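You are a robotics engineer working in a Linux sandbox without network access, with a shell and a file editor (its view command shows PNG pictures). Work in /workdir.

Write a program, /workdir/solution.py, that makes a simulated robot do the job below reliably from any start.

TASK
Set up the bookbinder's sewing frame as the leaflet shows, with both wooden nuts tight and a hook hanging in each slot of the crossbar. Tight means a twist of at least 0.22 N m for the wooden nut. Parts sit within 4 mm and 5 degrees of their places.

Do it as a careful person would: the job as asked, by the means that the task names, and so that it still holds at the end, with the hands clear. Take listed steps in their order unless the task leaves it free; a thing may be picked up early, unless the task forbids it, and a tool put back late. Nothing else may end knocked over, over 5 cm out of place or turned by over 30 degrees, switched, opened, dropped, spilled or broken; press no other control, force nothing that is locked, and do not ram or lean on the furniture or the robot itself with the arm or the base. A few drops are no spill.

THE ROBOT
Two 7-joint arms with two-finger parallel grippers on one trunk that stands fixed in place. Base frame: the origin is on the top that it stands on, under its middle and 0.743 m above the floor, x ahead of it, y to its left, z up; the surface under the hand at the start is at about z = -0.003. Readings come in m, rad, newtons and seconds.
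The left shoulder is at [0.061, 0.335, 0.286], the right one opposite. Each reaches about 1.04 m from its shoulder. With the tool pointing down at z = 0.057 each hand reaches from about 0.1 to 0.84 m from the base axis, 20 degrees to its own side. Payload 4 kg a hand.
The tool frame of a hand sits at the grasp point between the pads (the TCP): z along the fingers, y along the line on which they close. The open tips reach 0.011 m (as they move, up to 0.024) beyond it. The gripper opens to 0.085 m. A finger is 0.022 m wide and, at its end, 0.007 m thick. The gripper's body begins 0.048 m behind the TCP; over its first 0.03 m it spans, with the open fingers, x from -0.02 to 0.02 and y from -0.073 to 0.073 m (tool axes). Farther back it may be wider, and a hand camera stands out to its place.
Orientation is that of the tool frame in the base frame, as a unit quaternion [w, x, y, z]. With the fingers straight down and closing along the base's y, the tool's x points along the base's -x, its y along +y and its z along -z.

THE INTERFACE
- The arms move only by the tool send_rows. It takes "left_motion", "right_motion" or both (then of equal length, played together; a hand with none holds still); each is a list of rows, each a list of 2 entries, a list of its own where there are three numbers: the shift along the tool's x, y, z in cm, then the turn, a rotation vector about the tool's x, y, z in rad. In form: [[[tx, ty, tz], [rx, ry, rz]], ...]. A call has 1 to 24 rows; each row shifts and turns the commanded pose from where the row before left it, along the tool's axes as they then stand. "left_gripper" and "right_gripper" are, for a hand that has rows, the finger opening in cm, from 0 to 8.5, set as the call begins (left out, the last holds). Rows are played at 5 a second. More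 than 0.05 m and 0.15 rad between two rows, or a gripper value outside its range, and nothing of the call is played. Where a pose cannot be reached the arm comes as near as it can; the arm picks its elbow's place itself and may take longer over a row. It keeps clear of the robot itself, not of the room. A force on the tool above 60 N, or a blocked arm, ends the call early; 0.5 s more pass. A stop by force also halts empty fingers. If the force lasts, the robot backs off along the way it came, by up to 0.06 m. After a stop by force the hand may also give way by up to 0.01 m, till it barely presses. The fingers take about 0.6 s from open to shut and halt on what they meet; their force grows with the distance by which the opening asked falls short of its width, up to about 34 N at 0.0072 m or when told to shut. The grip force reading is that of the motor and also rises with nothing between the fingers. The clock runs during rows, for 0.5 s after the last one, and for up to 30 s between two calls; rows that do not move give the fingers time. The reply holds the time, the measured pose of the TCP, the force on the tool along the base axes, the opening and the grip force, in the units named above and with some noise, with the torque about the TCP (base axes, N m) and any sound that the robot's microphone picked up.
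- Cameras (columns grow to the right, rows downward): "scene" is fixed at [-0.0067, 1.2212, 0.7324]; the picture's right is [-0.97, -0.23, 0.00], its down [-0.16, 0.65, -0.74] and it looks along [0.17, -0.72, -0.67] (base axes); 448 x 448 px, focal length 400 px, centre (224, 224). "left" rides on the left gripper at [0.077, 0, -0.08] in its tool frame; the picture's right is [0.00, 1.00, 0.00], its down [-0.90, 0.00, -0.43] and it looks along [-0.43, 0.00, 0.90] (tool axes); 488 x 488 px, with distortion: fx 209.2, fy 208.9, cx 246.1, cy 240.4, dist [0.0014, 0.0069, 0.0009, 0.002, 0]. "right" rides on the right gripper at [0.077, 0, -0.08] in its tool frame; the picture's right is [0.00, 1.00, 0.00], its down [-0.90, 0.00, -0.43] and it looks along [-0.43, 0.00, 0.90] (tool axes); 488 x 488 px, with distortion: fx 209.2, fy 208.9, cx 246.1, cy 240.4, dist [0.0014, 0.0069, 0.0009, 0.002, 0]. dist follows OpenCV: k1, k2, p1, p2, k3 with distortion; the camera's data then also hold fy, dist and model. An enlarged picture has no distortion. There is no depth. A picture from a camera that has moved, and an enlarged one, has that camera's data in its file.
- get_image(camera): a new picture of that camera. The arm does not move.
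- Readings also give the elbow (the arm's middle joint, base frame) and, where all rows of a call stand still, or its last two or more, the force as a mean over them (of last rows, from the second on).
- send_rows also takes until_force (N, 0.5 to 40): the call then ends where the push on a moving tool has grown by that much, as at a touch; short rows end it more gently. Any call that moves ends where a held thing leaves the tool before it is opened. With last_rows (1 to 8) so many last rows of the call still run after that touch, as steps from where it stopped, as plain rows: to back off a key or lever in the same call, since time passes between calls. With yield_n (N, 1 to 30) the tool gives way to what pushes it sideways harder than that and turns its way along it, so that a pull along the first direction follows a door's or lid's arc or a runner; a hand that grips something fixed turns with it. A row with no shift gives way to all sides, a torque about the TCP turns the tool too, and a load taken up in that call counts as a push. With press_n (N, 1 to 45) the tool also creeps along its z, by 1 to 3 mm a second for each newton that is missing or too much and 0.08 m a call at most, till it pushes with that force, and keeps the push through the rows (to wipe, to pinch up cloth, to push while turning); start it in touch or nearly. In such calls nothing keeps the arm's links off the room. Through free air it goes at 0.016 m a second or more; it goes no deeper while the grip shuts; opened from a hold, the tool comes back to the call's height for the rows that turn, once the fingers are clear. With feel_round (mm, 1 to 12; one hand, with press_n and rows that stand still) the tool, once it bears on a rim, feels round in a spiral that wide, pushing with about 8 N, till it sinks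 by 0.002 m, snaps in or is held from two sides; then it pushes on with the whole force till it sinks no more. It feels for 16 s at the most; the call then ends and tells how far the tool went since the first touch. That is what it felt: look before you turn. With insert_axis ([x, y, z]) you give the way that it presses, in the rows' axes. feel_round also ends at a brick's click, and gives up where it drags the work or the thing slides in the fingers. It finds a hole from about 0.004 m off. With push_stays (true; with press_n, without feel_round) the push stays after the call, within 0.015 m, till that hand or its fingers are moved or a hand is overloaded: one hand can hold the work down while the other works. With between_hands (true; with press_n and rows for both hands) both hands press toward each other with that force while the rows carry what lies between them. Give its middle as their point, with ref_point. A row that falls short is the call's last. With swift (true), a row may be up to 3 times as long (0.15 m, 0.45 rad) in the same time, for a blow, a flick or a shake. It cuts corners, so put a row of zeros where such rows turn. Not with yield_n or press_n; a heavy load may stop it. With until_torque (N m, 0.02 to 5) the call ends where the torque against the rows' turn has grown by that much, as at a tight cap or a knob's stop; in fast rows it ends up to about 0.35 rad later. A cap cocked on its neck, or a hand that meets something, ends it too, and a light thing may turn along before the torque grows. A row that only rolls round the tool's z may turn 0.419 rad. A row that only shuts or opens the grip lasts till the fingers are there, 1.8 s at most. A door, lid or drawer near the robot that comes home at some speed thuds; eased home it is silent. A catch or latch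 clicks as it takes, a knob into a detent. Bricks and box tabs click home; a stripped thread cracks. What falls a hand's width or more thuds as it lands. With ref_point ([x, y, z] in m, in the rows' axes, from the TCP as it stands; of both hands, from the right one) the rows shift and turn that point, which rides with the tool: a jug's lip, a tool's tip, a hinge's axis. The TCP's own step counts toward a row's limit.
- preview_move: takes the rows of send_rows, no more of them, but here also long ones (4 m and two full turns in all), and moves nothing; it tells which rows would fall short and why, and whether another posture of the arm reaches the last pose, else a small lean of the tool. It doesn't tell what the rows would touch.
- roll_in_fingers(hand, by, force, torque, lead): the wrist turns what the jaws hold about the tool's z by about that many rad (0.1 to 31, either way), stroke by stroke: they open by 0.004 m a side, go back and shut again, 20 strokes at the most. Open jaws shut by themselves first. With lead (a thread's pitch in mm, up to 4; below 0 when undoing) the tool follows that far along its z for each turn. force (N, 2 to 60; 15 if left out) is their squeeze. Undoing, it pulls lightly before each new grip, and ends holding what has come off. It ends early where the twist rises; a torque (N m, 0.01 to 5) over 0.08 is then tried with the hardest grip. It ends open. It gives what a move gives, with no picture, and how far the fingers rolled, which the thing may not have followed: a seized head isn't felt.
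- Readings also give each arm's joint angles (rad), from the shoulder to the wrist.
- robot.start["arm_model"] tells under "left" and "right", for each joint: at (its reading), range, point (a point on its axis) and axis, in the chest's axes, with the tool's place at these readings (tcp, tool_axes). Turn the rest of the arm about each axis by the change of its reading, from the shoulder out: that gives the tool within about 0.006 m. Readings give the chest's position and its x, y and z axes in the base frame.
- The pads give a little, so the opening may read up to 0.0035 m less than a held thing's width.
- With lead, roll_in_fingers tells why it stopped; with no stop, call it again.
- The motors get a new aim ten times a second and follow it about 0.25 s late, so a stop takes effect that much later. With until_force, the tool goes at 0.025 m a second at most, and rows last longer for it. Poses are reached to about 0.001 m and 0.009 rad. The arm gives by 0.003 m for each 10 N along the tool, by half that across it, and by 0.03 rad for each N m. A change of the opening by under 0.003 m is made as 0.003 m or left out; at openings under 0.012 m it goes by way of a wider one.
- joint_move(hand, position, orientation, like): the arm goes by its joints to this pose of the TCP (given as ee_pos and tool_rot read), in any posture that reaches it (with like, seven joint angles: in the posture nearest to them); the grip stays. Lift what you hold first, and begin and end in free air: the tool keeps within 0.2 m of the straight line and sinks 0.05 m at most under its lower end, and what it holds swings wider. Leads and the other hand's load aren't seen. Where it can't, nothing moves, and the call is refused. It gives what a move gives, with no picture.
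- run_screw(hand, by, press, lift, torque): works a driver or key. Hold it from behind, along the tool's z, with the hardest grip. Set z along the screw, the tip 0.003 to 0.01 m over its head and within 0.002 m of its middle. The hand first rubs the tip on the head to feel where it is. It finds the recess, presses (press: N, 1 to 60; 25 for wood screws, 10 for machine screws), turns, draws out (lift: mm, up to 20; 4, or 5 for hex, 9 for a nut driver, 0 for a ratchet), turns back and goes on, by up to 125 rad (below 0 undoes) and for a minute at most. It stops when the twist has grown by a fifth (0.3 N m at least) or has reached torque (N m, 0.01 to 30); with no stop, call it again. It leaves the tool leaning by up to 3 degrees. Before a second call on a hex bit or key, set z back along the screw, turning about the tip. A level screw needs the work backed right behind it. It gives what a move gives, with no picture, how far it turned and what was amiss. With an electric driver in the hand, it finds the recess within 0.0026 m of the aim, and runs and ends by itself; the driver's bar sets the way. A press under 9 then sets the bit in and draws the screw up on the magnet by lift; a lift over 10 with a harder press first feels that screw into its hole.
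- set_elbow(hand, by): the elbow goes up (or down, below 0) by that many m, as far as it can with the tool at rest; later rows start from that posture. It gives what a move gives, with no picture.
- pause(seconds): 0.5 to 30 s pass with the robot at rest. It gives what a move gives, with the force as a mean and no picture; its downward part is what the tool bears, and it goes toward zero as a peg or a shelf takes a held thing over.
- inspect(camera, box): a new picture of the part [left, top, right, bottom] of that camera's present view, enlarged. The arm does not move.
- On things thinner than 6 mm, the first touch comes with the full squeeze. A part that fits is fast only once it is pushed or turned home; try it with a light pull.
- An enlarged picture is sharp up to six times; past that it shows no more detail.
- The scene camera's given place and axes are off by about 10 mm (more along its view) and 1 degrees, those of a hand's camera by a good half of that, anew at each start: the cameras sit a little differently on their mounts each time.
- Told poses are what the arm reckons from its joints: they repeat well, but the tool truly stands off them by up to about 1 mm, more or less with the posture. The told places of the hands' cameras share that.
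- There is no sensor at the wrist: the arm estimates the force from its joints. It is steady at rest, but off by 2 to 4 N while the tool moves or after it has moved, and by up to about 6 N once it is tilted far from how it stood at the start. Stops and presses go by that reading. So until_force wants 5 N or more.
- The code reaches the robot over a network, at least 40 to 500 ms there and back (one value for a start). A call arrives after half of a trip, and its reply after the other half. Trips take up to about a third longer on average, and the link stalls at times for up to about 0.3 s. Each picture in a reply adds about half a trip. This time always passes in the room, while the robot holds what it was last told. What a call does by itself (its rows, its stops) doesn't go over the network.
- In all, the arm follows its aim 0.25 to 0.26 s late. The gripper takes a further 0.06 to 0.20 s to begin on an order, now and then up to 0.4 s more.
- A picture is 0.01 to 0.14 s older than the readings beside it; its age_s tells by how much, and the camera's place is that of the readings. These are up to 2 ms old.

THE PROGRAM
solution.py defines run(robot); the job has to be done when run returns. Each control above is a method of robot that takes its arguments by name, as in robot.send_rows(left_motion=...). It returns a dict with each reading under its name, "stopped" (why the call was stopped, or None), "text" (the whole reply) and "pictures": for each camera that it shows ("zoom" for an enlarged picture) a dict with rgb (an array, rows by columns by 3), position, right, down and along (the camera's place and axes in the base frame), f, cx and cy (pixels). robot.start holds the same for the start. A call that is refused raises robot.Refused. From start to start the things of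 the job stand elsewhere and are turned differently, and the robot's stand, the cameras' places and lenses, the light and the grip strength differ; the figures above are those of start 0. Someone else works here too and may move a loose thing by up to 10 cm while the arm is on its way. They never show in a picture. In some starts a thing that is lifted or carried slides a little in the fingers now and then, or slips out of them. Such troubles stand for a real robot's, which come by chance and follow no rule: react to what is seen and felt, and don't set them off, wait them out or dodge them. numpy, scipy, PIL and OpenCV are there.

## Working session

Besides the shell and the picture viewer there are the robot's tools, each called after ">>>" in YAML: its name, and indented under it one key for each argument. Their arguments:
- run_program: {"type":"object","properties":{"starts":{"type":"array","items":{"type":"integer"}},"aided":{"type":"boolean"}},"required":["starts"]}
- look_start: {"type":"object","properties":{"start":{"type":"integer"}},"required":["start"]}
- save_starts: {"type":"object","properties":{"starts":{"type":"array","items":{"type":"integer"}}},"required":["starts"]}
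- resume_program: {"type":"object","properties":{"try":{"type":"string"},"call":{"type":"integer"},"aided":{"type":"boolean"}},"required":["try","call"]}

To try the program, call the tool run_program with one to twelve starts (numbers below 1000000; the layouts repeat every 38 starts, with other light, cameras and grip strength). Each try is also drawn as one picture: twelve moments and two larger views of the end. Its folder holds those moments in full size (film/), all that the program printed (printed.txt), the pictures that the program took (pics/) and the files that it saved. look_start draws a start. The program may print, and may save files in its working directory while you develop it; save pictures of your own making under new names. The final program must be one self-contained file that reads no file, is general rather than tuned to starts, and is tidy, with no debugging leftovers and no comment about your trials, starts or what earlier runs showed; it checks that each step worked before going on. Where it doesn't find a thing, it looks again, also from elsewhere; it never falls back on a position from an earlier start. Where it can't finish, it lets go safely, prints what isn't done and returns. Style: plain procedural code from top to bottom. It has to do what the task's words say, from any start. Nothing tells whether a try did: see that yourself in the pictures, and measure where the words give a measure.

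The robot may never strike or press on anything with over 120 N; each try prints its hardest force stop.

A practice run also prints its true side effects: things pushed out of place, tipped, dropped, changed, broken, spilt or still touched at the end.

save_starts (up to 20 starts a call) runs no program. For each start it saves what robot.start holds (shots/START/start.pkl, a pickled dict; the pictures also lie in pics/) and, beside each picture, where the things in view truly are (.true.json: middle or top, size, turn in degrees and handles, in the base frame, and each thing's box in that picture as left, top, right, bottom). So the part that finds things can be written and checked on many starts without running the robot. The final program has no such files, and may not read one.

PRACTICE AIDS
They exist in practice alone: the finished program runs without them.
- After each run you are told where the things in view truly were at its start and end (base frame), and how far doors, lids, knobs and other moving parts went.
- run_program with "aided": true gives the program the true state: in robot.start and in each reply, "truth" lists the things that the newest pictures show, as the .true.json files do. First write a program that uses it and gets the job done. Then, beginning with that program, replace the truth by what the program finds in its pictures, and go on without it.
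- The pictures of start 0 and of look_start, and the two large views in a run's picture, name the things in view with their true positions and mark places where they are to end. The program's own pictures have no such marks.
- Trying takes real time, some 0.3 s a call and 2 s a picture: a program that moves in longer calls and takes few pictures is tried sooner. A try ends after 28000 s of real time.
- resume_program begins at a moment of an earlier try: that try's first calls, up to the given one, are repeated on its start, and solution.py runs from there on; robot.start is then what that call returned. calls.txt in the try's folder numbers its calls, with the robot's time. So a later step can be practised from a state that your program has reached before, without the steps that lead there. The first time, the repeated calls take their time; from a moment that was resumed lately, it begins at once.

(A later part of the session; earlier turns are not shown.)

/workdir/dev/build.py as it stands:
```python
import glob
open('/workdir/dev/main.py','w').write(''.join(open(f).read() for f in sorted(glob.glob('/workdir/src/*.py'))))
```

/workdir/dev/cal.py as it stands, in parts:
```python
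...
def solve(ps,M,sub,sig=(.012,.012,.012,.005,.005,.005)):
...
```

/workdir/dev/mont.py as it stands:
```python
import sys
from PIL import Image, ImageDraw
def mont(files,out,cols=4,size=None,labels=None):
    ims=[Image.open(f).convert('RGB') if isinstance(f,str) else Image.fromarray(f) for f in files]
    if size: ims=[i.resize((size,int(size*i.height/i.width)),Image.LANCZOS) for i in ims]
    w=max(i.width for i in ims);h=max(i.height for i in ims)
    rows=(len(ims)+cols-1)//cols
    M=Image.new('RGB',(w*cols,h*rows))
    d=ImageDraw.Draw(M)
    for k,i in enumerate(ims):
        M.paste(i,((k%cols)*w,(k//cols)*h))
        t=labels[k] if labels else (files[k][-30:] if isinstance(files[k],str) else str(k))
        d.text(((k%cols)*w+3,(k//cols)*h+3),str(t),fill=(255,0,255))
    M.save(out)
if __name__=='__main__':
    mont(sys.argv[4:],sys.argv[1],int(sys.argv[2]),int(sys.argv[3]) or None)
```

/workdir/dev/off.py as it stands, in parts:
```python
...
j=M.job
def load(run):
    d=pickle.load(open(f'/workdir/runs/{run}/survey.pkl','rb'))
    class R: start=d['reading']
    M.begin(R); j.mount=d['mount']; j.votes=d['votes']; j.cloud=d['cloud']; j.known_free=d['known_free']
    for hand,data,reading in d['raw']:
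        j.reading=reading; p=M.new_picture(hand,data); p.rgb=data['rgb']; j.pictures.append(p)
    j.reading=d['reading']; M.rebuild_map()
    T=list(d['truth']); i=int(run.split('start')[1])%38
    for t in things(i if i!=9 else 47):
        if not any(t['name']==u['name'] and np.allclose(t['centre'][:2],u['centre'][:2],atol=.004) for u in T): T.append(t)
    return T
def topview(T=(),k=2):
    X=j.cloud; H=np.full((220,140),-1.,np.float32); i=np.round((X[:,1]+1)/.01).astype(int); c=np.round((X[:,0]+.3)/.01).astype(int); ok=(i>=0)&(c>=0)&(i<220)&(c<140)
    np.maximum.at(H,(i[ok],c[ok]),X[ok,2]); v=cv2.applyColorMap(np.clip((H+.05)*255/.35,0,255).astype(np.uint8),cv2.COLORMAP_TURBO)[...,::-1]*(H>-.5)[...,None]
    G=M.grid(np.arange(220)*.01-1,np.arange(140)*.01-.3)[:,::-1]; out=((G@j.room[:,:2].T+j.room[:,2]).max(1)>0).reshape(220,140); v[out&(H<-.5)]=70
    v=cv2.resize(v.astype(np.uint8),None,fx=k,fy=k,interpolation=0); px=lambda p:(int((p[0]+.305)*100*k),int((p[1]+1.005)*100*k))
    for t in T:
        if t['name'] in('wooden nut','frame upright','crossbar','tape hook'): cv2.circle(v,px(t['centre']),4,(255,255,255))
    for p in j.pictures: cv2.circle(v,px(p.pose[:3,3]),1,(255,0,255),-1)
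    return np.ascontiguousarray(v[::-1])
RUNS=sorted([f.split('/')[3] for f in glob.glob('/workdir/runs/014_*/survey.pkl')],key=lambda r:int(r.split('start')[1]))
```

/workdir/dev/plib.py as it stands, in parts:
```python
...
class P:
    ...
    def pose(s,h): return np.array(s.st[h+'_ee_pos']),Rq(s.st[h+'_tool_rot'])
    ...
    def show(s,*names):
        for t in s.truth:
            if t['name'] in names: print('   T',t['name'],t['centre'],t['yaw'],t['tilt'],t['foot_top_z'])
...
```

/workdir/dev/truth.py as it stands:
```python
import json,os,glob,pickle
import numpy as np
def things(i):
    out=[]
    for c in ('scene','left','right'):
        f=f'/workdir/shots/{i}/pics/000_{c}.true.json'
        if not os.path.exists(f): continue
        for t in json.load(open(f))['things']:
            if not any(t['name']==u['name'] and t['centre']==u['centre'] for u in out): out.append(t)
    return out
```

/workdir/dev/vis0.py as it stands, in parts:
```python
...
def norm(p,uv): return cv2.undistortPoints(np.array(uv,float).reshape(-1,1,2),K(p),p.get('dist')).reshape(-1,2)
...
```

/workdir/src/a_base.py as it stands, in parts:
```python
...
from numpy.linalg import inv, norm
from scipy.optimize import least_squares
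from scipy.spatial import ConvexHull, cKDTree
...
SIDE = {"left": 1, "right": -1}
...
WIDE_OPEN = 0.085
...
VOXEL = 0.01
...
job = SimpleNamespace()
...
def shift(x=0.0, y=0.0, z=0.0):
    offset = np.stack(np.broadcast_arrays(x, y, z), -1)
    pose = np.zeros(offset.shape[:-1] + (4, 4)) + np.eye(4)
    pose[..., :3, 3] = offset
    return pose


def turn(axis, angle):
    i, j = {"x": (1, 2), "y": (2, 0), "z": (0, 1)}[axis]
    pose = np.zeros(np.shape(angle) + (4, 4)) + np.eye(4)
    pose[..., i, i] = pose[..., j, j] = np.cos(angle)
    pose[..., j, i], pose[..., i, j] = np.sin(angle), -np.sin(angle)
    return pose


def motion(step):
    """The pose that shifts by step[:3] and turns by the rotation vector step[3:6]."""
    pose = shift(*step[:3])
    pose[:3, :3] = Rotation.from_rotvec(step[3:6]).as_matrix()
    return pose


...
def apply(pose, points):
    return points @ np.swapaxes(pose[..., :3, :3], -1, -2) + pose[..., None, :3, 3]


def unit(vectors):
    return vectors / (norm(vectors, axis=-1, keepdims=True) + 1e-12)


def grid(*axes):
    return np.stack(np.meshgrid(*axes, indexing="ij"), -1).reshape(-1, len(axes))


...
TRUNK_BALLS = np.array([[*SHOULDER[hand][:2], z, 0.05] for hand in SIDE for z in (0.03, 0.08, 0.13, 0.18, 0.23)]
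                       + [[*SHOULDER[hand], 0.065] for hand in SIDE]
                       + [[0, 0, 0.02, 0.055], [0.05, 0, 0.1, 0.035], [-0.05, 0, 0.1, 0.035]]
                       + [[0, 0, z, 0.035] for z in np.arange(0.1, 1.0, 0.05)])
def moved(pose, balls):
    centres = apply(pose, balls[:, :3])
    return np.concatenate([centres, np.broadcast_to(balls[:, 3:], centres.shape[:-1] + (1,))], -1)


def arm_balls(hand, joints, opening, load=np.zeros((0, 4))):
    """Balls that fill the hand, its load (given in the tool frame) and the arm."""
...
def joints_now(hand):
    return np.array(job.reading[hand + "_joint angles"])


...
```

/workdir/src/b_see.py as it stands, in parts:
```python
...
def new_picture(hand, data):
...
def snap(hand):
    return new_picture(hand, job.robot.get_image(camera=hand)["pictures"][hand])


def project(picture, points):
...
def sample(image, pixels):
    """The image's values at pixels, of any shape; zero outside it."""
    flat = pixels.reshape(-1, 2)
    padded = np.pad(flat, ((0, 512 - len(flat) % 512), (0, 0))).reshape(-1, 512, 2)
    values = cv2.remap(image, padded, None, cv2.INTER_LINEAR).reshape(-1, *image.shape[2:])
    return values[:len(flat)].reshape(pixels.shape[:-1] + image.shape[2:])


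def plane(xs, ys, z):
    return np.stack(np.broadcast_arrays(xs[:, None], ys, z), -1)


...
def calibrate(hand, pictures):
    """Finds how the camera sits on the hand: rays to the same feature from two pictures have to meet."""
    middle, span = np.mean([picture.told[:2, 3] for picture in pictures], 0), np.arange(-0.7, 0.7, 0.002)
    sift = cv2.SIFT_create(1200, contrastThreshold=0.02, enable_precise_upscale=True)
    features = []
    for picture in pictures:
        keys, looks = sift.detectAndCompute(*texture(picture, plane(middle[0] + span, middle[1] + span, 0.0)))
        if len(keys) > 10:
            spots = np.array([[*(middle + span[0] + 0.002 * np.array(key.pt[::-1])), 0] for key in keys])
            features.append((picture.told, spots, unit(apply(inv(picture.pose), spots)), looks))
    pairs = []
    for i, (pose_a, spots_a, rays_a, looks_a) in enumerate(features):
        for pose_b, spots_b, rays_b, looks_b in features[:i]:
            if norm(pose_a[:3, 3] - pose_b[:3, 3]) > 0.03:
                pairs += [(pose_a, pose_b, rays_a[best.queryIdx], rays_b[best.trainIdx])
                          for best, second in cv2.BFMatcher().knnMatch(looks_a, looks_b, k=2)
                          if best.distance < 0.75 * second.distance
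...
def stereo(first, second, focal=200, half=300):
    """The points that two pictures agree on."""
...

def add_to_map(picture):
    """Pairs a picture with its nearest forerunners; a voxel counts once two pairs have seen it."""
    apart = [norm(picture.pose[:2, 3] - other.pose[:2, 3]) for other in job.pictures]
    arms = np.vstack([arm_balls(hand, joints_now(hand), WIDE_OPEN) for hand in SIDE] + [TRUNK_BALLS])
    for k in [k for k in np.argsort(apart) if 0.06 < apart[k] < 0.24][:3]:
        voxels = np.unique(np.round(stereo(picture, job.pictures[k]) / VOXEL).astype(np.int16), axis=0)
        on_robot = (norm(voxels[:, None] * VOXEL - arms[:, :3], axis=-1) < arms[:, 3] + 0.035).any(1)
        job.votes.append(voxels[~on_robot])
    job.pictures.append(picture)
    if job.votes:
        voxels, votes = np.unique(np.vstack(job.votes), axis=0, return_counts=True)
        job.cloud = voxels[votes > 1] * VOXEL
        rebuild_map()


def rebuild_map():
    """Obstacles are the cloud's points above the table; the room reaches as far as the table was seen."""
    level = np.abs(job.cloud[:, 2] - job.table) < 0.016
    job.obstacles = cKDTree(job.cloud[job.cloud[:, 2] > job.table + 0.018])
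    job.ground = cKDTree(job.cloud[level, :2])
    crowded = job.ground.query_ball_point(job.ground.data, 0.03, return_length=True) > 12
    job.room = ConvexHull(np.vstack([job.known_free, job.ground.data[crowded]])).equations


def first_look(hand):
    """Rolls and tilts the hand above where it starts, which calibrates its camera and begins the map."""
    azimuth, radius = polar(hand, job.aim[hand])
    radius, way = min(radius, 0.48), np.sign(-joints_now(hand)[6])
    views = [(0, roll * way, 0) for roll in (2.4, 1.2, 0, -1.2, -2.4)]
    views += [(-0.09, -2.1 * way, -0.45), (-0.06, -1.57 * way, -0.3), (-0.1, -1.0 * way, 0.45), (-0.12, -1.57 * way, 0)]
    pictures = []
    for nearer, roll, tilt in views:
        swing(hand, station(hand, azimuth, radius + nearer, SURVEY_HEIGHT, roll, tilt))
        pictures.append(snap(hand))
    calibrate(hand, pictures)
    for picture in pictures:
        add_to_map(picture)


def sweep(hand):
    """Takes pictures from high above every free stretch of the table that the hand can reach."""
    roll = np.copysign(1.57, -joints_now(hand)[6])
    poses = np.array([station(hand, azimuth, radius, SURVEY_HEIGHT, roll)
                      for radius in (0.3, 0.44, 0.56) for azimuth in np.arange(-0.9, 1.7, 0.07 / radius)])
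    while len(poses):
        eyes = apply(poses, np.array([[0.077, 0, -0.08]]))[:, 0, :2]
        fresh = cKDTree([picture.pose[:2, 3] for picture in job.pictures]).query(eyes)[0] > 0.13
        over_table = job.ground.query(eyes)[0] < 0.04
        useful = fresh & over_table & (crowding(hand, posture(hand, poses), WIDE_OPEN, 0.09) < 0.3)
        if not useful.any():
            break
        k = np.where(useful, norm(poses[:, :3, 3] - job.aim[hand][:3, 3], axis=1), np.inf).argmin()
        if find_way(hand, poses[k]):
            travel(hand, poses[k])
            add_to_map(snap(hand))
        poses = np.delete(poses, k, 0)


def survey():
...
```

View /tmp/a.png

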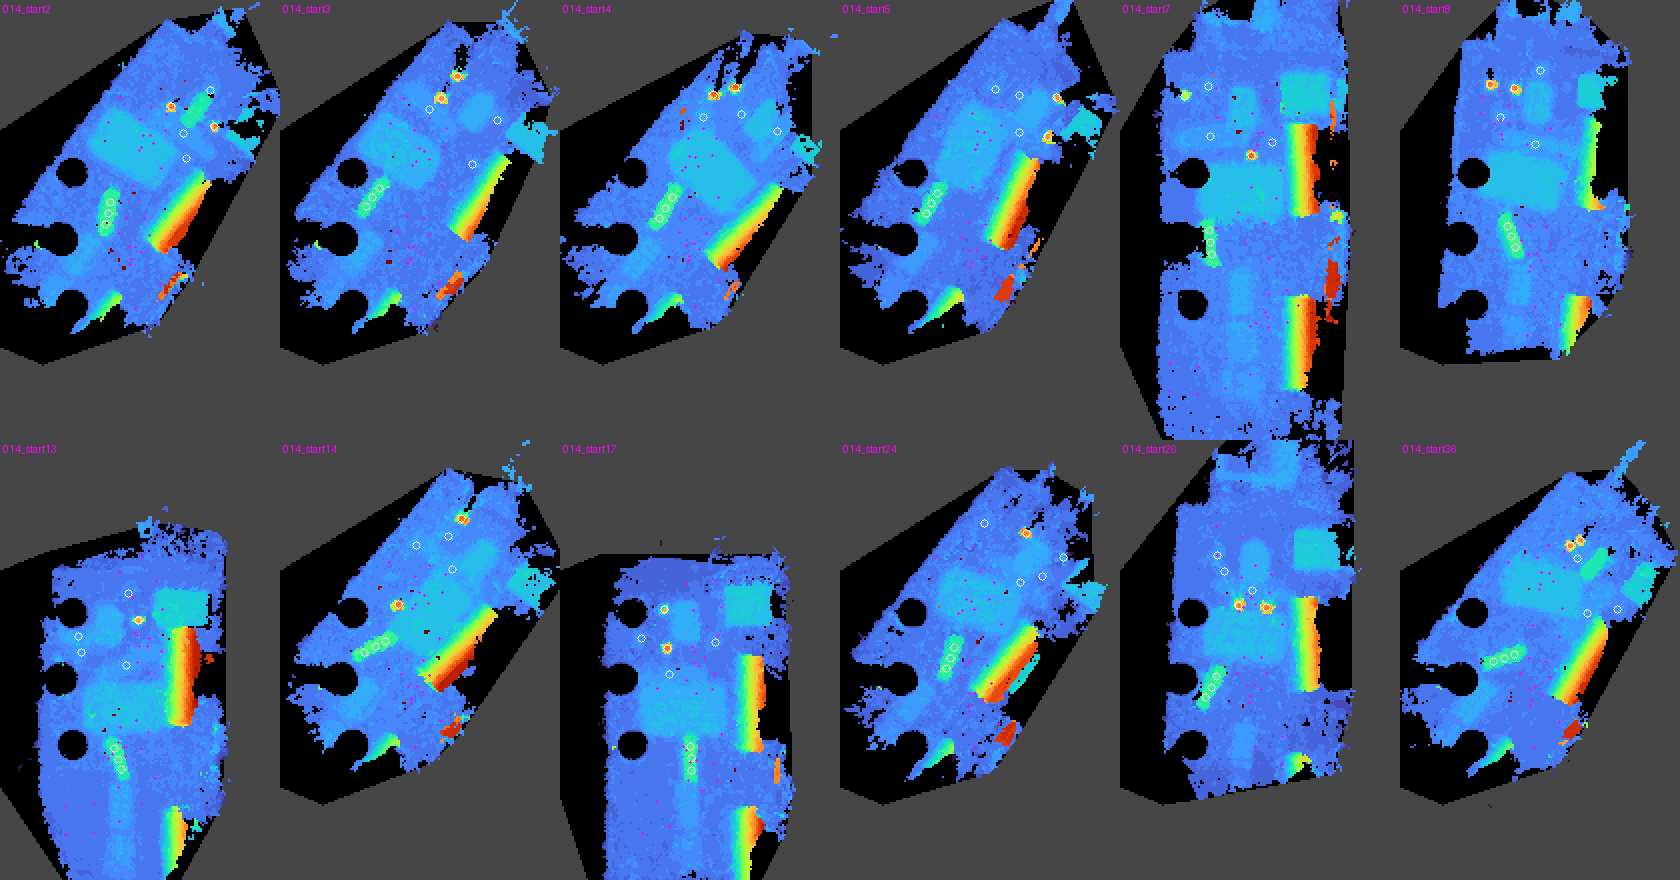

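```bash
cd /workdir/src && python - <<'E'
s=open('b_see.py').read()
a=s.index('def add_to_map'); b=s.index('def first_look')
s=s[:a]+'''def add_to_map(picture):
    """Pairs a picture with its nearest forerunners and notes the voxels that they show."""
    apart = [norm(picture.pose[:2, 3] - other.pose[:2, 3]) for other in job.pictures]
    arms = np.vstack([arm_balls(hand, joints_now(hand), WIDE_OPEN) for hand in SIDE] + [TRUNK_BALLS])
    depth = np.full((picture.size // 4,) * 2, 9, np.float32)
    for k in [k for k in np.argsort(apart) if 0.06 < apart[k] < 0.24][:3]:
        points = stereo(picture, job.pictures[k])
        column, row = (project(picture, points) / 4).astype(int).T
        np.minimum.at(depth, (row, column), norm(points - picture.pose[:3, 3], axis=1))
        voxels = np.unique(np.round(points / VOXEL).astype(np.int16), axis=0)
        on_robot = (norm(voxels[:, None] * VOXEL - arms[:, :3], axis=-1) < arms[:, 3] + 0.035).any(1)
        job.votes.append(voxels[~on_robot])
    picture.depth = cv2.erode(depth % 9, np.ones((2, 2)))
    job.pictures.append(picture)


def rebuild_map():
    """A voxel counts if two pairs saw it and few pictures saw through it; the room ends where the table does."""
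    voxels, votes = np.unique(np.vstack(job.votes), axis=0, return_counts=True)
    points, votes = voxels[votes > 1] * VOXEL, votes[votes > 1]
    seen_through = sum(sample(picture.depth, project(picture, points) / 4 - 0.5)
                       > norm(points - picture.pose[:3, 3], axis=1) + 0.04 for picture in job.pictures)
    points = points[seen_through < votes / 2]
    points = points[cKDTree(points).query(points, 8)[0][:, -1] < 0.025]
    height = points[:, 2] - job.table
    job.cloud = points
    job.obstacles = cKDTree(points[height > 0.018])
    job.ground = cKDTree(points[np.abs(height) < 0.016, :2])
    job.room = ConvexHull(np.vstack([job.known_free, job.ground.data])).equations


'''+s[b:]
s=s.replace('''    for picture in pictures:
        add_to_map(picture)
''','''    for picture in pictures:
        add_to_map(picture)
    rebuild_map()
''').replace('''            add_to_map(snap(hand))
''','''            add_to_map(snap(hand))
            rebuild_map()
''').replace("over_table = job.ground.query(eyes)[0] < 0.04","over_table = job.ground.query(eyes)[0] < 0.12").replace("query(eyes)[0] > 0.13","query(eyes)[0] > 0.12")
open('b_see.py','w').write(s)
E
cat > c_parts.py <<'E'


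# ---------------------------------------------------------------- the parts' shapes, at their nominal size

def line(start, end, radius=0.0):
    """Edge points (position, direction, radius); with a radius, the edge is one flank of a rod."""
    start, way = np.array(start, float), np.subtract(end, start)
    count = int(np.clip(norm(way) / 0.003, 3, 8) + norm(way) / 0.02)
    spots = start + way * np.linspace(0.12, 0.88, count)[:, None]
    return np.c_[spots, np.tile([*unit(way), radius], (count, 1))]


def rod(radius, bottom, top):
    return np.vstack([line((0, 0, bottom), (0, 0, top), side * radius) for side in (1, -1)])


def ring(radius, z, x=0.0, count=24):
    axes = turn("z", np.arange(count) * 2 * np.pi / count)
    return np.c_[radius * axes[:, :3, 0] + [x, 0, z], axes[:, :3, 1], np.zeros(count)]


def oblong(half_x, half_y, z, x=0.0, y=0.0):
    corners = [(x + i * half_x, y + j * half_y, z) for i, j in ((1, 1), (-1, 1), (-1, -1), (1, -1))]
    return np.vstack([line(corners[k - 1], corners[k]) for k in range(4)])


def bow(radius, z, wire):
    """Both flanks of the lower half of a wire ring in the x-z plane."""
    axes = turn("y", np.linspace(0.2, np.pi - 0.2, 9))
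    return np.vstack([np.c_[radius * axes[:, :3, 0] + [0, 0, z], axes[:, :3, 2], np.full(9, side * wire)]
                      for side in (1, -1)])


POST_X, SLOT_X = (-0.135, 0.135), (-0.063, 0.0, 0.063)
BED_HEIGHT, TENON, SHOULDER_HEIGHT, UPRIGHT_HEIGHT, BAR_HEIGHT, STAND_HEIGHT = 0.034, 0.026, 0.177, 0.2125, 0.02, 0.076

# Origins: the middle of the bed's slot, on its top; the underside of a hook's knob; else the middle of the underside.
EDGES = {
    "bed": np.vstack([oblong(0.17, 0.095, 0, y=-0.049), oblong(0.104, 0.0037, 0)]
                     + [oblong(0.0106, 0.0106, 0, x) for x in POST_X]),
    "upright": np.vstack([rod(0.012, 0.04, 0.164), rod(0.007, 0.178, 0.2), ring(0.017, TENON), ring(0.017, 0.034),
                          ring(0.016, 0.17), ring(0.016, SHOULDER_HEIGHT)]),
    "tenon": np.vstack([oblong(0.0097, 0.0097, 0)]
                       + [line((x, y, 0), (x, y, 0.02)) for x, y in grid([-0.0097, 0.0097], [-0.0097, 0.0097])]),
    "crossbar": np.vstack([oblong(0.16, 0.017, BAR_HEIGHT)] + [ring(0.0078, BAR_HEIGHT, x, 12) for x in POST_X]
                          + [oblong(0.0126, 0.0036, BAR_HEIGHT, x) for x in SLOT_X]),
    "nut": np.vstack([ring(0.02, 0), ring(0.02, 0.019), ring(0.0155, 0.025), rod(0.02, 0, 0.019)]),
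    "hook": np.vstack([ring(0.01, 0), ring(0.01, 0.016), rod(0.01, 0, 0.016)]),
    "wire": np.vstack([rod(0.00175, -0.032, -0.002), bow(0.0078, -0.0425, 0.00175)]),
}
# Solid pieces on a part's z axis: bottom, top, half length, half width (0 for a round piece).
SOLIDS = {
    "bed": [],
    "upright": [(0, TENON, 0.0097, 0.0097), (TENON, 0.034, 0.017, 0), (0.034, 0.17, 0.012, 0),
                (0.17, SHOULDER_HEIGHT, 0.016, 0), (SHOULDER_HEIGHT, UPRIGHT_HEIGHT, 0.007, 0)],
    "crossbar": [(0, BAR_HEIGHT, 0.16, 0.017)],
    "nut": [(0, 0.019, 0.02, 0), (0.019, 0.025, 0.0155, 0)],
    "hook": [(0, 0.016, 0.01, 0)],
}
BALLS = {
    "bed": np.zeros((0, 4)),
    "upright": np.array([[0, 0, z, 0.016] for z in np.linspace(0.016, 0.176, 9)] + [[0, 0, 0.204, 0.009]]),
    "crossbar": np.array([[x, 0, 0.01, 0.018] for x in np.linspace(-0.145, 0.145, 15)]),
    "nut": np.array([[0, 0, 0.01, 0.02]]),
    "hook": np.array([[0, 0, z, 0.011] for z in (0.007, -0.018, -0.042)]),
}


def new_part(kind, pose):
    return SimpleNamespace(kind=kind, pose=pose, in_hand=None, seat=None)


def part_balls(part):
    return moved(part.pose, BALLS[part.kind] * job.scale)


def inside(part, points, slack):
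    x, y, z = np.moveaxis(np.abs(apply(inv(part.pose), points) / job.scale + [0, 0, 1]) - [0, 0, 1], -1, 0)
    result = np.zeros(points.shape[:-1], bool)
    for bottom, top, length, width in SOLIDS[part.kind]:
        across = np.maximum(x - length, y - width) if width else np.hypot(x, y) - length
        result |= np.maximum(across, np.maximum(bottom - z, z - top)) < slack
    return result


# ---------------------------------------------------------------- measuring a part

def outline(picture, pose, edges):
    """Where edges lie as seen from a picture: points, their directions, the ways across them and a pixel's size."""
    centres = apply(pose, edges[:, :3] * job.scale)
    along = edges[:, 3:6] @ np.swapaxes(pose[..., :3, :3], -1, -2)
    sight = centres - picture.pose[:3, 3]
    across = unit(np.cross(along, sight))
    pixel = np.abs(sight @ picture.pose[:3, 2])[..., None] / picture.focal[0]
    return centres + across * edges[:, 6:] * job.scale, along, across, pixel


def in_sight(picture, part, points):
    rays = points[:, None] + unit(picture.pose[:3, 3] - points)[:, None] * np.geomspace(0.001, 0.25, 120)[:, None]
    free = (sample(picture.free, project(picture, points)) > 0) & ~inside(part, rays, -0.0002).any(1)
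    for other in job.parts:
        if other is not part and norm(other.pose[:3, 3] - part.pose[:3, 3]) < 0.4:
            free &= ~inside(other, rays[:, 25:], 0.001).any(1)
    return free


def fit(part, pictures, leeway, reaches, edges=None):
    """Moves a part until its edges lie on those in the pictures; returns the share of them that is there.

    leeway holds how far it may be off: three shifts and three turns in the base frame, and its size.
    """
    edges = EDGES[part.kind] if edges is None else edges
    offsets, travelled = np.linspace(-2, 2, 65), np.zeros(7)
    slope = cv2.getGaussianKernel(13, 2)[:, 0] * np.arange(-6, 7) / 0.8
    for reach in reaches:
        strengths, rates = [], []
        for picture in pictures:
            seen = in_sight(picture, part, outline(picture, part.pose, edges)[0])
            points, along, across, pixel = outline(picture, part.pose, edges[seen])
            width = np.maximum(reach, 2.5 * pixel)
            patch = (points[:, None, None] + (across * width)[:, None, None] * offsets[:, None, None]
                     + (along * np.maximum(pixel, 0.0002))[:, None, None] * np.arange(-2, 3)[:, None])
            profiles = sample(picture.log, project(picture, patch)).mean(2)
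            strengths.append((correlate1d(profiles, slope, axis=1, mode="nearest") ** 2).sum(-1))
            arms = points - part.pose[:3, 3]
            rates.append(np.c_[across, np.cross(arms, across), (arms * across).sum(1)] * leeway / width)
        strength, rate = np.vstack(strengths), np.vstack(rates)
        if len(rate) < 12:
            return 0.0
        strength /= strength.max(1, keepdims=True) + 0.002
        step = np.zeros(7)
        for blur in np.geomspace(1, 0.35, 12):
            weights = strength * np.exp(-0.5 * ((offsets - (rate @ step)[:, None]) / blur) ** 2)
            weight = weights.sum(1) + 1e-9
            step = np.linalg.solve(rate.T * weight @ rate / weight.mean() + np.eye(7) * blur**2,
                                   rate.T @ (weights @ offsets) / weight.mean() - travelled * blur**2)
        travelled += step
        origin = shift(*part.pose[:3, 3])
        part.pose = origin @ motion(step * leeway) @ inv(origin) @ part.pose
        job.scale *= 1 + step[6] * leeway[6]
    near = np.abs(offsets - (rate @ step)[:, None]) < 0.3
    return float(((strength * near).max(1) > 0.4).mean())


# ---------------------------------------------------------------- finding a part

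def overhead(pictures, points):
    """The local colour contrast at a level 2-D array of points, blended from the pictures that look down on them."""
    total, weights = 0, 1e-6
    for picture in pictures:
        pixels = project(picture, points)
        free = sample(picture.free, pixels).astype(np.float32)[..., None]
        colour = sample(picture.log, pixels) * free
        colour -= cv2.blur(colour, (41, 41)) / (cv2.blur(free, (41, 41))[..., None] + 1e-6)
        weight = free * unit(picture.pose[:3, 3] - points)[..., 2:].astype(np.float32) ** 8
        total, weights = total + colour * weight, weights + weight
    return total / weights


def circle(radius, count):
    return radius * turn("z", np.arange(count) * 2 * np.pi / count)[:, :2, 0]


# Height above the origin, weights of red, green and blue, spots that are dark in that mix, spots that are light.
MARKS = {
    "bed": (0, [0.4, 0.4, 0.2], grid([-0.135, -0.085, -0.04, 0, 0.04, 0.085, 0.135], [0]),
            np.vstack([grid([-0.135, -0.08, 0, 0.08, 0.135], [-0.02, 0.02]), grid([-0.156, -0.115, 0.115, 0.156], [0])])),
    "crossbar": (BAR_HEIGHT, [0.4, 0.4, 0.2], grid(POST_X + SLOT_X, [0]),
                 np.vstack([grid(SLOT_X, [-0.01, 0.01]), grid([-0.1, -0.032, 0.032, 0.1], [0])])),
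    "nut": (0.016, [0.2, 0.8, 0], np.vstack([[0, 0], circle(0.012, 8)]), circle(0.032, 12)),
    "hook": (0.012, [-0.5, -0.5, 1], np.vstack([[0, 0], circle(0.004, 4)]), grid([-0.026, 0.026], [-0.008, 0, 0.008])),
}


def marked_poses(kind, pictures, corners, z):
    """Scores level poses at height z by how well they show the part's dark and light marks."""
    height, mix, dark, light = MARKS[kind]
    xs, ys = (np.arange(low, high, 0.002) for low, high in zip(*corners))
    points = plane(xs, ys, z + height * job.scale)
    image = (overhead(pictures, points) @ mix).astype(np.float32)
    hollow = cv2.morphologyEx(image, cv2.MORPH_BLACKHAT, np.ones((31, 31) if kind == "nut" else (15, 15)))
    seeds = np.argwhere(hollow > max(0.08, np.quantile(hollow, 1 - min(12000 / hollow.size, 0.5)))).astype(np.float32)
    sizes = np.arange(0.9, 1.11, 0.04) if kind == "bed" else [job.scale]
    options = grid([0] if kind == "nut" else np.arange(0, np.pi, 0.1 if kind == "hook" else 0.02), sizes)
    scores = []
    for yaw, size in options:
        dim, bright = (sample(image, (seeds[:, None] + np.float32(spots @ turn("z", -yaw)[:2, :2] * size / 0.002))[..., ::-1])
                       for spots in (dark, light))
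        scores.append(np.sort(bright, 1)[:, len(light) // 10] - dim.max(1))
    best = options[np.argmax(scores, 0)]
    x, y, _ = points[tuple(seeds.astype(int).T)].T
    return shift(x, y, z) @ turn("z", best[:, 0]), np.max(scores, 0)


def rod_scores(pictures, poses):
    """Scores poses of an upright: clear edges on both flanks of a plain body, in most pictures."""
    edges = np.array([[0, 0, z, 0, 0, 1, 0] for z in np.linspace(0.05, 0.155, 6)])
    scores = []
    for picture in pictures:
        centres, _, across, pixel = outline(picture, poses, edges)
        seen = (sample(picture.free, project(picture, centres)) > 0).all(1)
        offsets = 0.012 * job.scale * np.array([-1, -1, -0.3, 0.3, 1, 1]) + pixel[seen] * [-1.3, 1.3, 0, 0, -1.3, 1.3]
        colours = sample(picture.log, project(picture, centres[seen, :, None] + across[seen, :, None] * offsets[..., None]))
        left, right = (np.sort(norm(colours[:, :, k] - colours[:, :, k + 1], axis=-1), 1)[:, 1:4].mean(1) for k in (0, 4))
        mottle = norm(np.diff(colours[:, :, 2:4].mean(2), 2, axis=1), axis=-1).mean(1)
        scores.append(np.full(len(poses), np.nan))
        scores[-1][seen] = np.sqrt(np.minimum(left, 0.3) * np.minimum(right, 0.3)) - 0.5 * mottle
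    count = np.isfinite(scores).sum(0)
    return np.where(count > 1, np.nansum(scores, 0) / (count + 2), -1)


def peaks(poses, scores, count, apart):
    chosen = []
    scores = scores.copy()
    while len(chosen) < count and len(scores) and scores.max() > 0:
        k = scores.argmax()
        chosen.append((poses[k], scores[k]))
        scores[norm(poses[:, :2, 3] - poses[k, :2, 3], axis=1) < apart] = -1
    return chosen
E
sed -i 's/^from scipy.optimize import least_squares/from scipy.ndimage import correlate1d\nfrom scipy.optimize import least_squares/' a_base.py
cd ../dev; python - <<'E'
s=open('off.py').read()
s=s.replace("j.reading=reading; p=M.new_picture(hand,data); p.rgb=data['rgb']; j.pictures.append(p)\n","""j.reading=reading; p=M.new_picture(hand,data); p.rgb=data['rgb']
        if 'depths' in d: p.depth=d['depths'][len(j.pictures)]; j.pictures.append(p)
        else: M.add_to_map(p)
    if 'depths' not in d:
        d['depths']=[p.depth for p in j.pictures]; d['votes']=j.votes; pickle.dump(d,open(f'/workdir/runs/{run}/survey.pkl','wb'))
""").replace("j.votes=d['votes'];","j.votes=d['votes'] if 'depths' in d else [];")
s+='''
NAME={'bed':'sewing frame bed','upright':'frame upright','crossbar':'crossbar','nut':'wooden nut','hook':'tape hook'}
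def truepose(kind,t,s):
    c=np.array(t['centre']); T=M.shift(*c)@M.turn('z',np.radians(t['yaw']))
    if kind=='upright' and t['tilt']>45: T=T@M.turn('x',-np.pi/2)
    return T@M.shift(*(np.array({'bed':(0,.049,.017),'upright':(0,0,-.10625),'crossbar':(0,0,-.01),'nut':(0,0,-.0125),'hook':(0,0,.018)}[kind])*s))
def tscale(T): b=[t for t in T if t['name']=='sewing frame bed'][0]; return b['size'][0]/.34,b['foot_top_z'][0]
'''
open('off.py','w').write(s)
E
cat > t1.py <<'E'
from off import *
ims=[]
for r in RUNS:
    T=load(r); ims.append(topview(T)); s,j.table=tscale(T)
    G=j.ground.data; corners=(G.min(0),G.max(0)); out=[]
    for kind,z,n in (('bed',.034,1),('crossbar',0,1),('nut',0,2),('hook',.076,3),('upright',0,2)):
        j.scale=1 if kind=='bed' else s; t=time.time()
        if kind=='upright':
            xy=M.grid(*[np.arange(a,b,.004) for a,b in zip(*corners)]); xy=xy[j.ground.query(xy)[0]<.05]; poses=M.shift(*xy.T,j.table); sc=M.rod_scores(j.pictures,poses)
        else: poses,sc=M.marked_poses(kind,j.pictures,corners,j.table+z*j.scale)
        tr=[truepose(kind,t,s) for t in T if t['name']==NAME[kind]]
        o=[]
        for P,v in M.peaks(poses,sc,n+2,.035):
            e=min(np.linalg.norm(P[:2,3]-q[:2,3]) for q in tr); o.append('%.2f'%v+('*' if e<.008 else '~' if e<.025 else ''))
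        out.append(kind+' '+' '.join(o)+' (%.0fs)'%(time.time()-t))
    print(r[4:],' | '.join(out),flush=True)
mont(ims,'/tmp/a.png',6,labels=RUNS)
E
timeout 570 python t1.py
```

```text
start2 bed 1.19* 0.11 0.11 (4s) | crossbar 1.24* 0.20 0.18 (2s) | nut 0.46 0.36* 0.32 0.23~ (1s) | hook 0.46* 0.45* 0.43* 0.41 0.34 (1s) | upright 0.19* 0.13* 0.13 0.09 (4s)
start3 bed 1.11* 0.16 0.15 (4s) | crossbar 1.11* 0.23 0.14 (1s) | nut 0.43~ 0.36* 0.26 0.25 (1s) | hook 0.63* 0.59* 0.57* 0.33 0.31 (1s) | upright 0.22* 0.20* 0.11 0.10 (4s)
start4 bed 1.11* 0.27 0.10 (3s) | crossbar 1.04* 0.61 0.15 (1s) | nut 0.47* 0.34 0.25 0.23~ (1s) | hook 0.62 0.46* 0.45* 0.45* 0.32 (1s) | upright 0.17* 0.17* 0.08 0.08 (4s)
start5 bed 1.25* 0.16 0.11 (4s) | crossbar 1.23* 0.22 0.16 (2s) | nut 0.42 0.25 0.23 0.23~ (1s) | hook 0.58* 0.57* 0.53~ 0.36 0.36 (1s) | upright 0.19* 0.15* 0.11 0.10 (4s)
start7 bed 0.80* 0.23 0.13 (5s) | crossbar 0.73* 0.19 0.08 (2s) | nut 0.51 0.47 0.44 0.41~ (2s) | hook 0.46* 0.46* 0.45* 0.40 0.39 (2s) | upright 0.18* 0.14 0.12 0.12 (8s)
start8 bed 1.09* 0.23 0.22 (4s) | crossbar 1.32* 0.46 0.16 (2s) | nut 0.50* 0.41 0.35 0.31~ (1s) | hook 0.46* 0.44* 0.42* 0.41 0.39 (1s) | upright 0.15* 0.13* 0.08 0.08 (5s)
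start13 bed 1.06* 0.14 0.12 (4s) | crossbar 1.18* 0.33 0.14 (2s) | nut 0.52~ 0.44 0.43* 0.41 (1s) | hook 0.52* 0.52* 0.46* 0.45 0.42 (1s) | upright 0.11~ 0.07 0.07 0.07 (7s)
start14 bed 1.04* 0.10 0.10 (4s) | crossbar 0.76* 0.19 0.09 (1s) | nut 0.44* 0.43 0.43* 0.24 (1s) | hook 0.51* 0.48* 0.47 0.45* 0.32 (1s) | upright 0.19* 0.15 0.12* 0.10 (4s)
start17 bed 1.08* 0.15 0.13 (4s) | crossbar 1.19* 0.10 0.05 (2s) | nut 0.35 0.30~ 0.29* 0.24 (1s) | hook 0.61* 0.61* 0.59* 0.47 0.44 (1s) | upright 0.15* 0.11* 0.09 0.08 (6s)
start24 bed 1.21* 0.19 0.10 (4s) | crossbar 0.95* 0.16 0.15 (1s) | nut 0.48* 0.41~ 0.33 0.24 (1s) | hook 0.42* 0.41* 0.39* 0.31 0.30 (1s) | upright 0.14* 0.14* 0.09 0.09 (4s)
start26 bed 0.94~ 0.88~ 0.16 (4s) | crossbar 1.06* 0.19 0.18 (1s) | nut 0.67* 0.62* 0.52 0.52 (1s) | hook 0.73 0.38 0.37* 0.37 0.36~ (1s) | upright 0.16* 0.15* 0.11 0.09 (5s)
start36 bed 1.22* 0.19 0.16 (4s) | crossbar 0.99* 0.21 0.15 (2s) | nut 0.44~ 0.35~ 0.28 0.25 (1s) | hook 0.52* 0.52* 0.48* 0.36 0.36 (1s) | upright 0.14* 0.13 0.10 0.10 (4s)
```

```bash
cd /workdir/dev; cat > t2.py <<'E'
from off import *
def over2(pictures,points):
    C=[];W=[]
    for p in pictures:
        px=M.project(p,points); free=M.sample(p.free,px).astype(np.float32)[...,None]; c=M.sample(p.log,px)
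        g=np.c_[j.ground.data[::5],np.full(len(j.ground.data[::5]),j.table)]; gp=M.project(p,g); k=(M.sample(p.free,gp)>0)&(np.linalg.norm(g[:,:2]-p.pose[:2,3],axis=1)<.45)
        C.append(c-np.median(M.sample(p.log,gp[k]),0)); W.append(free*M.unit(p.pose[:3,3]-points)[...,2:].astype(np.float32)**12)
    return sum(c*w for c,w in zip(C,W))/(sum(W)+1e-9)
ims=[]
for r,c in (('014_start5',((.05,0),(.9,.9))),('014_start7',((-.05,-.15),(.7,.85))),('014_start26',((0,-.3),(.75,.7)))):
    T=load(r); s,j.table=tscale(T)
    for z in (.016,.088):
        im=over2(j.pictures,M.plane(np.arange(c[0][0],c[1][0],.002),np.arange(c[0][1],c[1][1],.002),j.table+z*s))
        ims.append(np.clip(np.exp(im)*140,0,255).astype(np.uint8))
mont(ims[::2]+ims[1::2],'/tmp/a.png',3,620)
E
python t2.py
```

```text
(no output)
```

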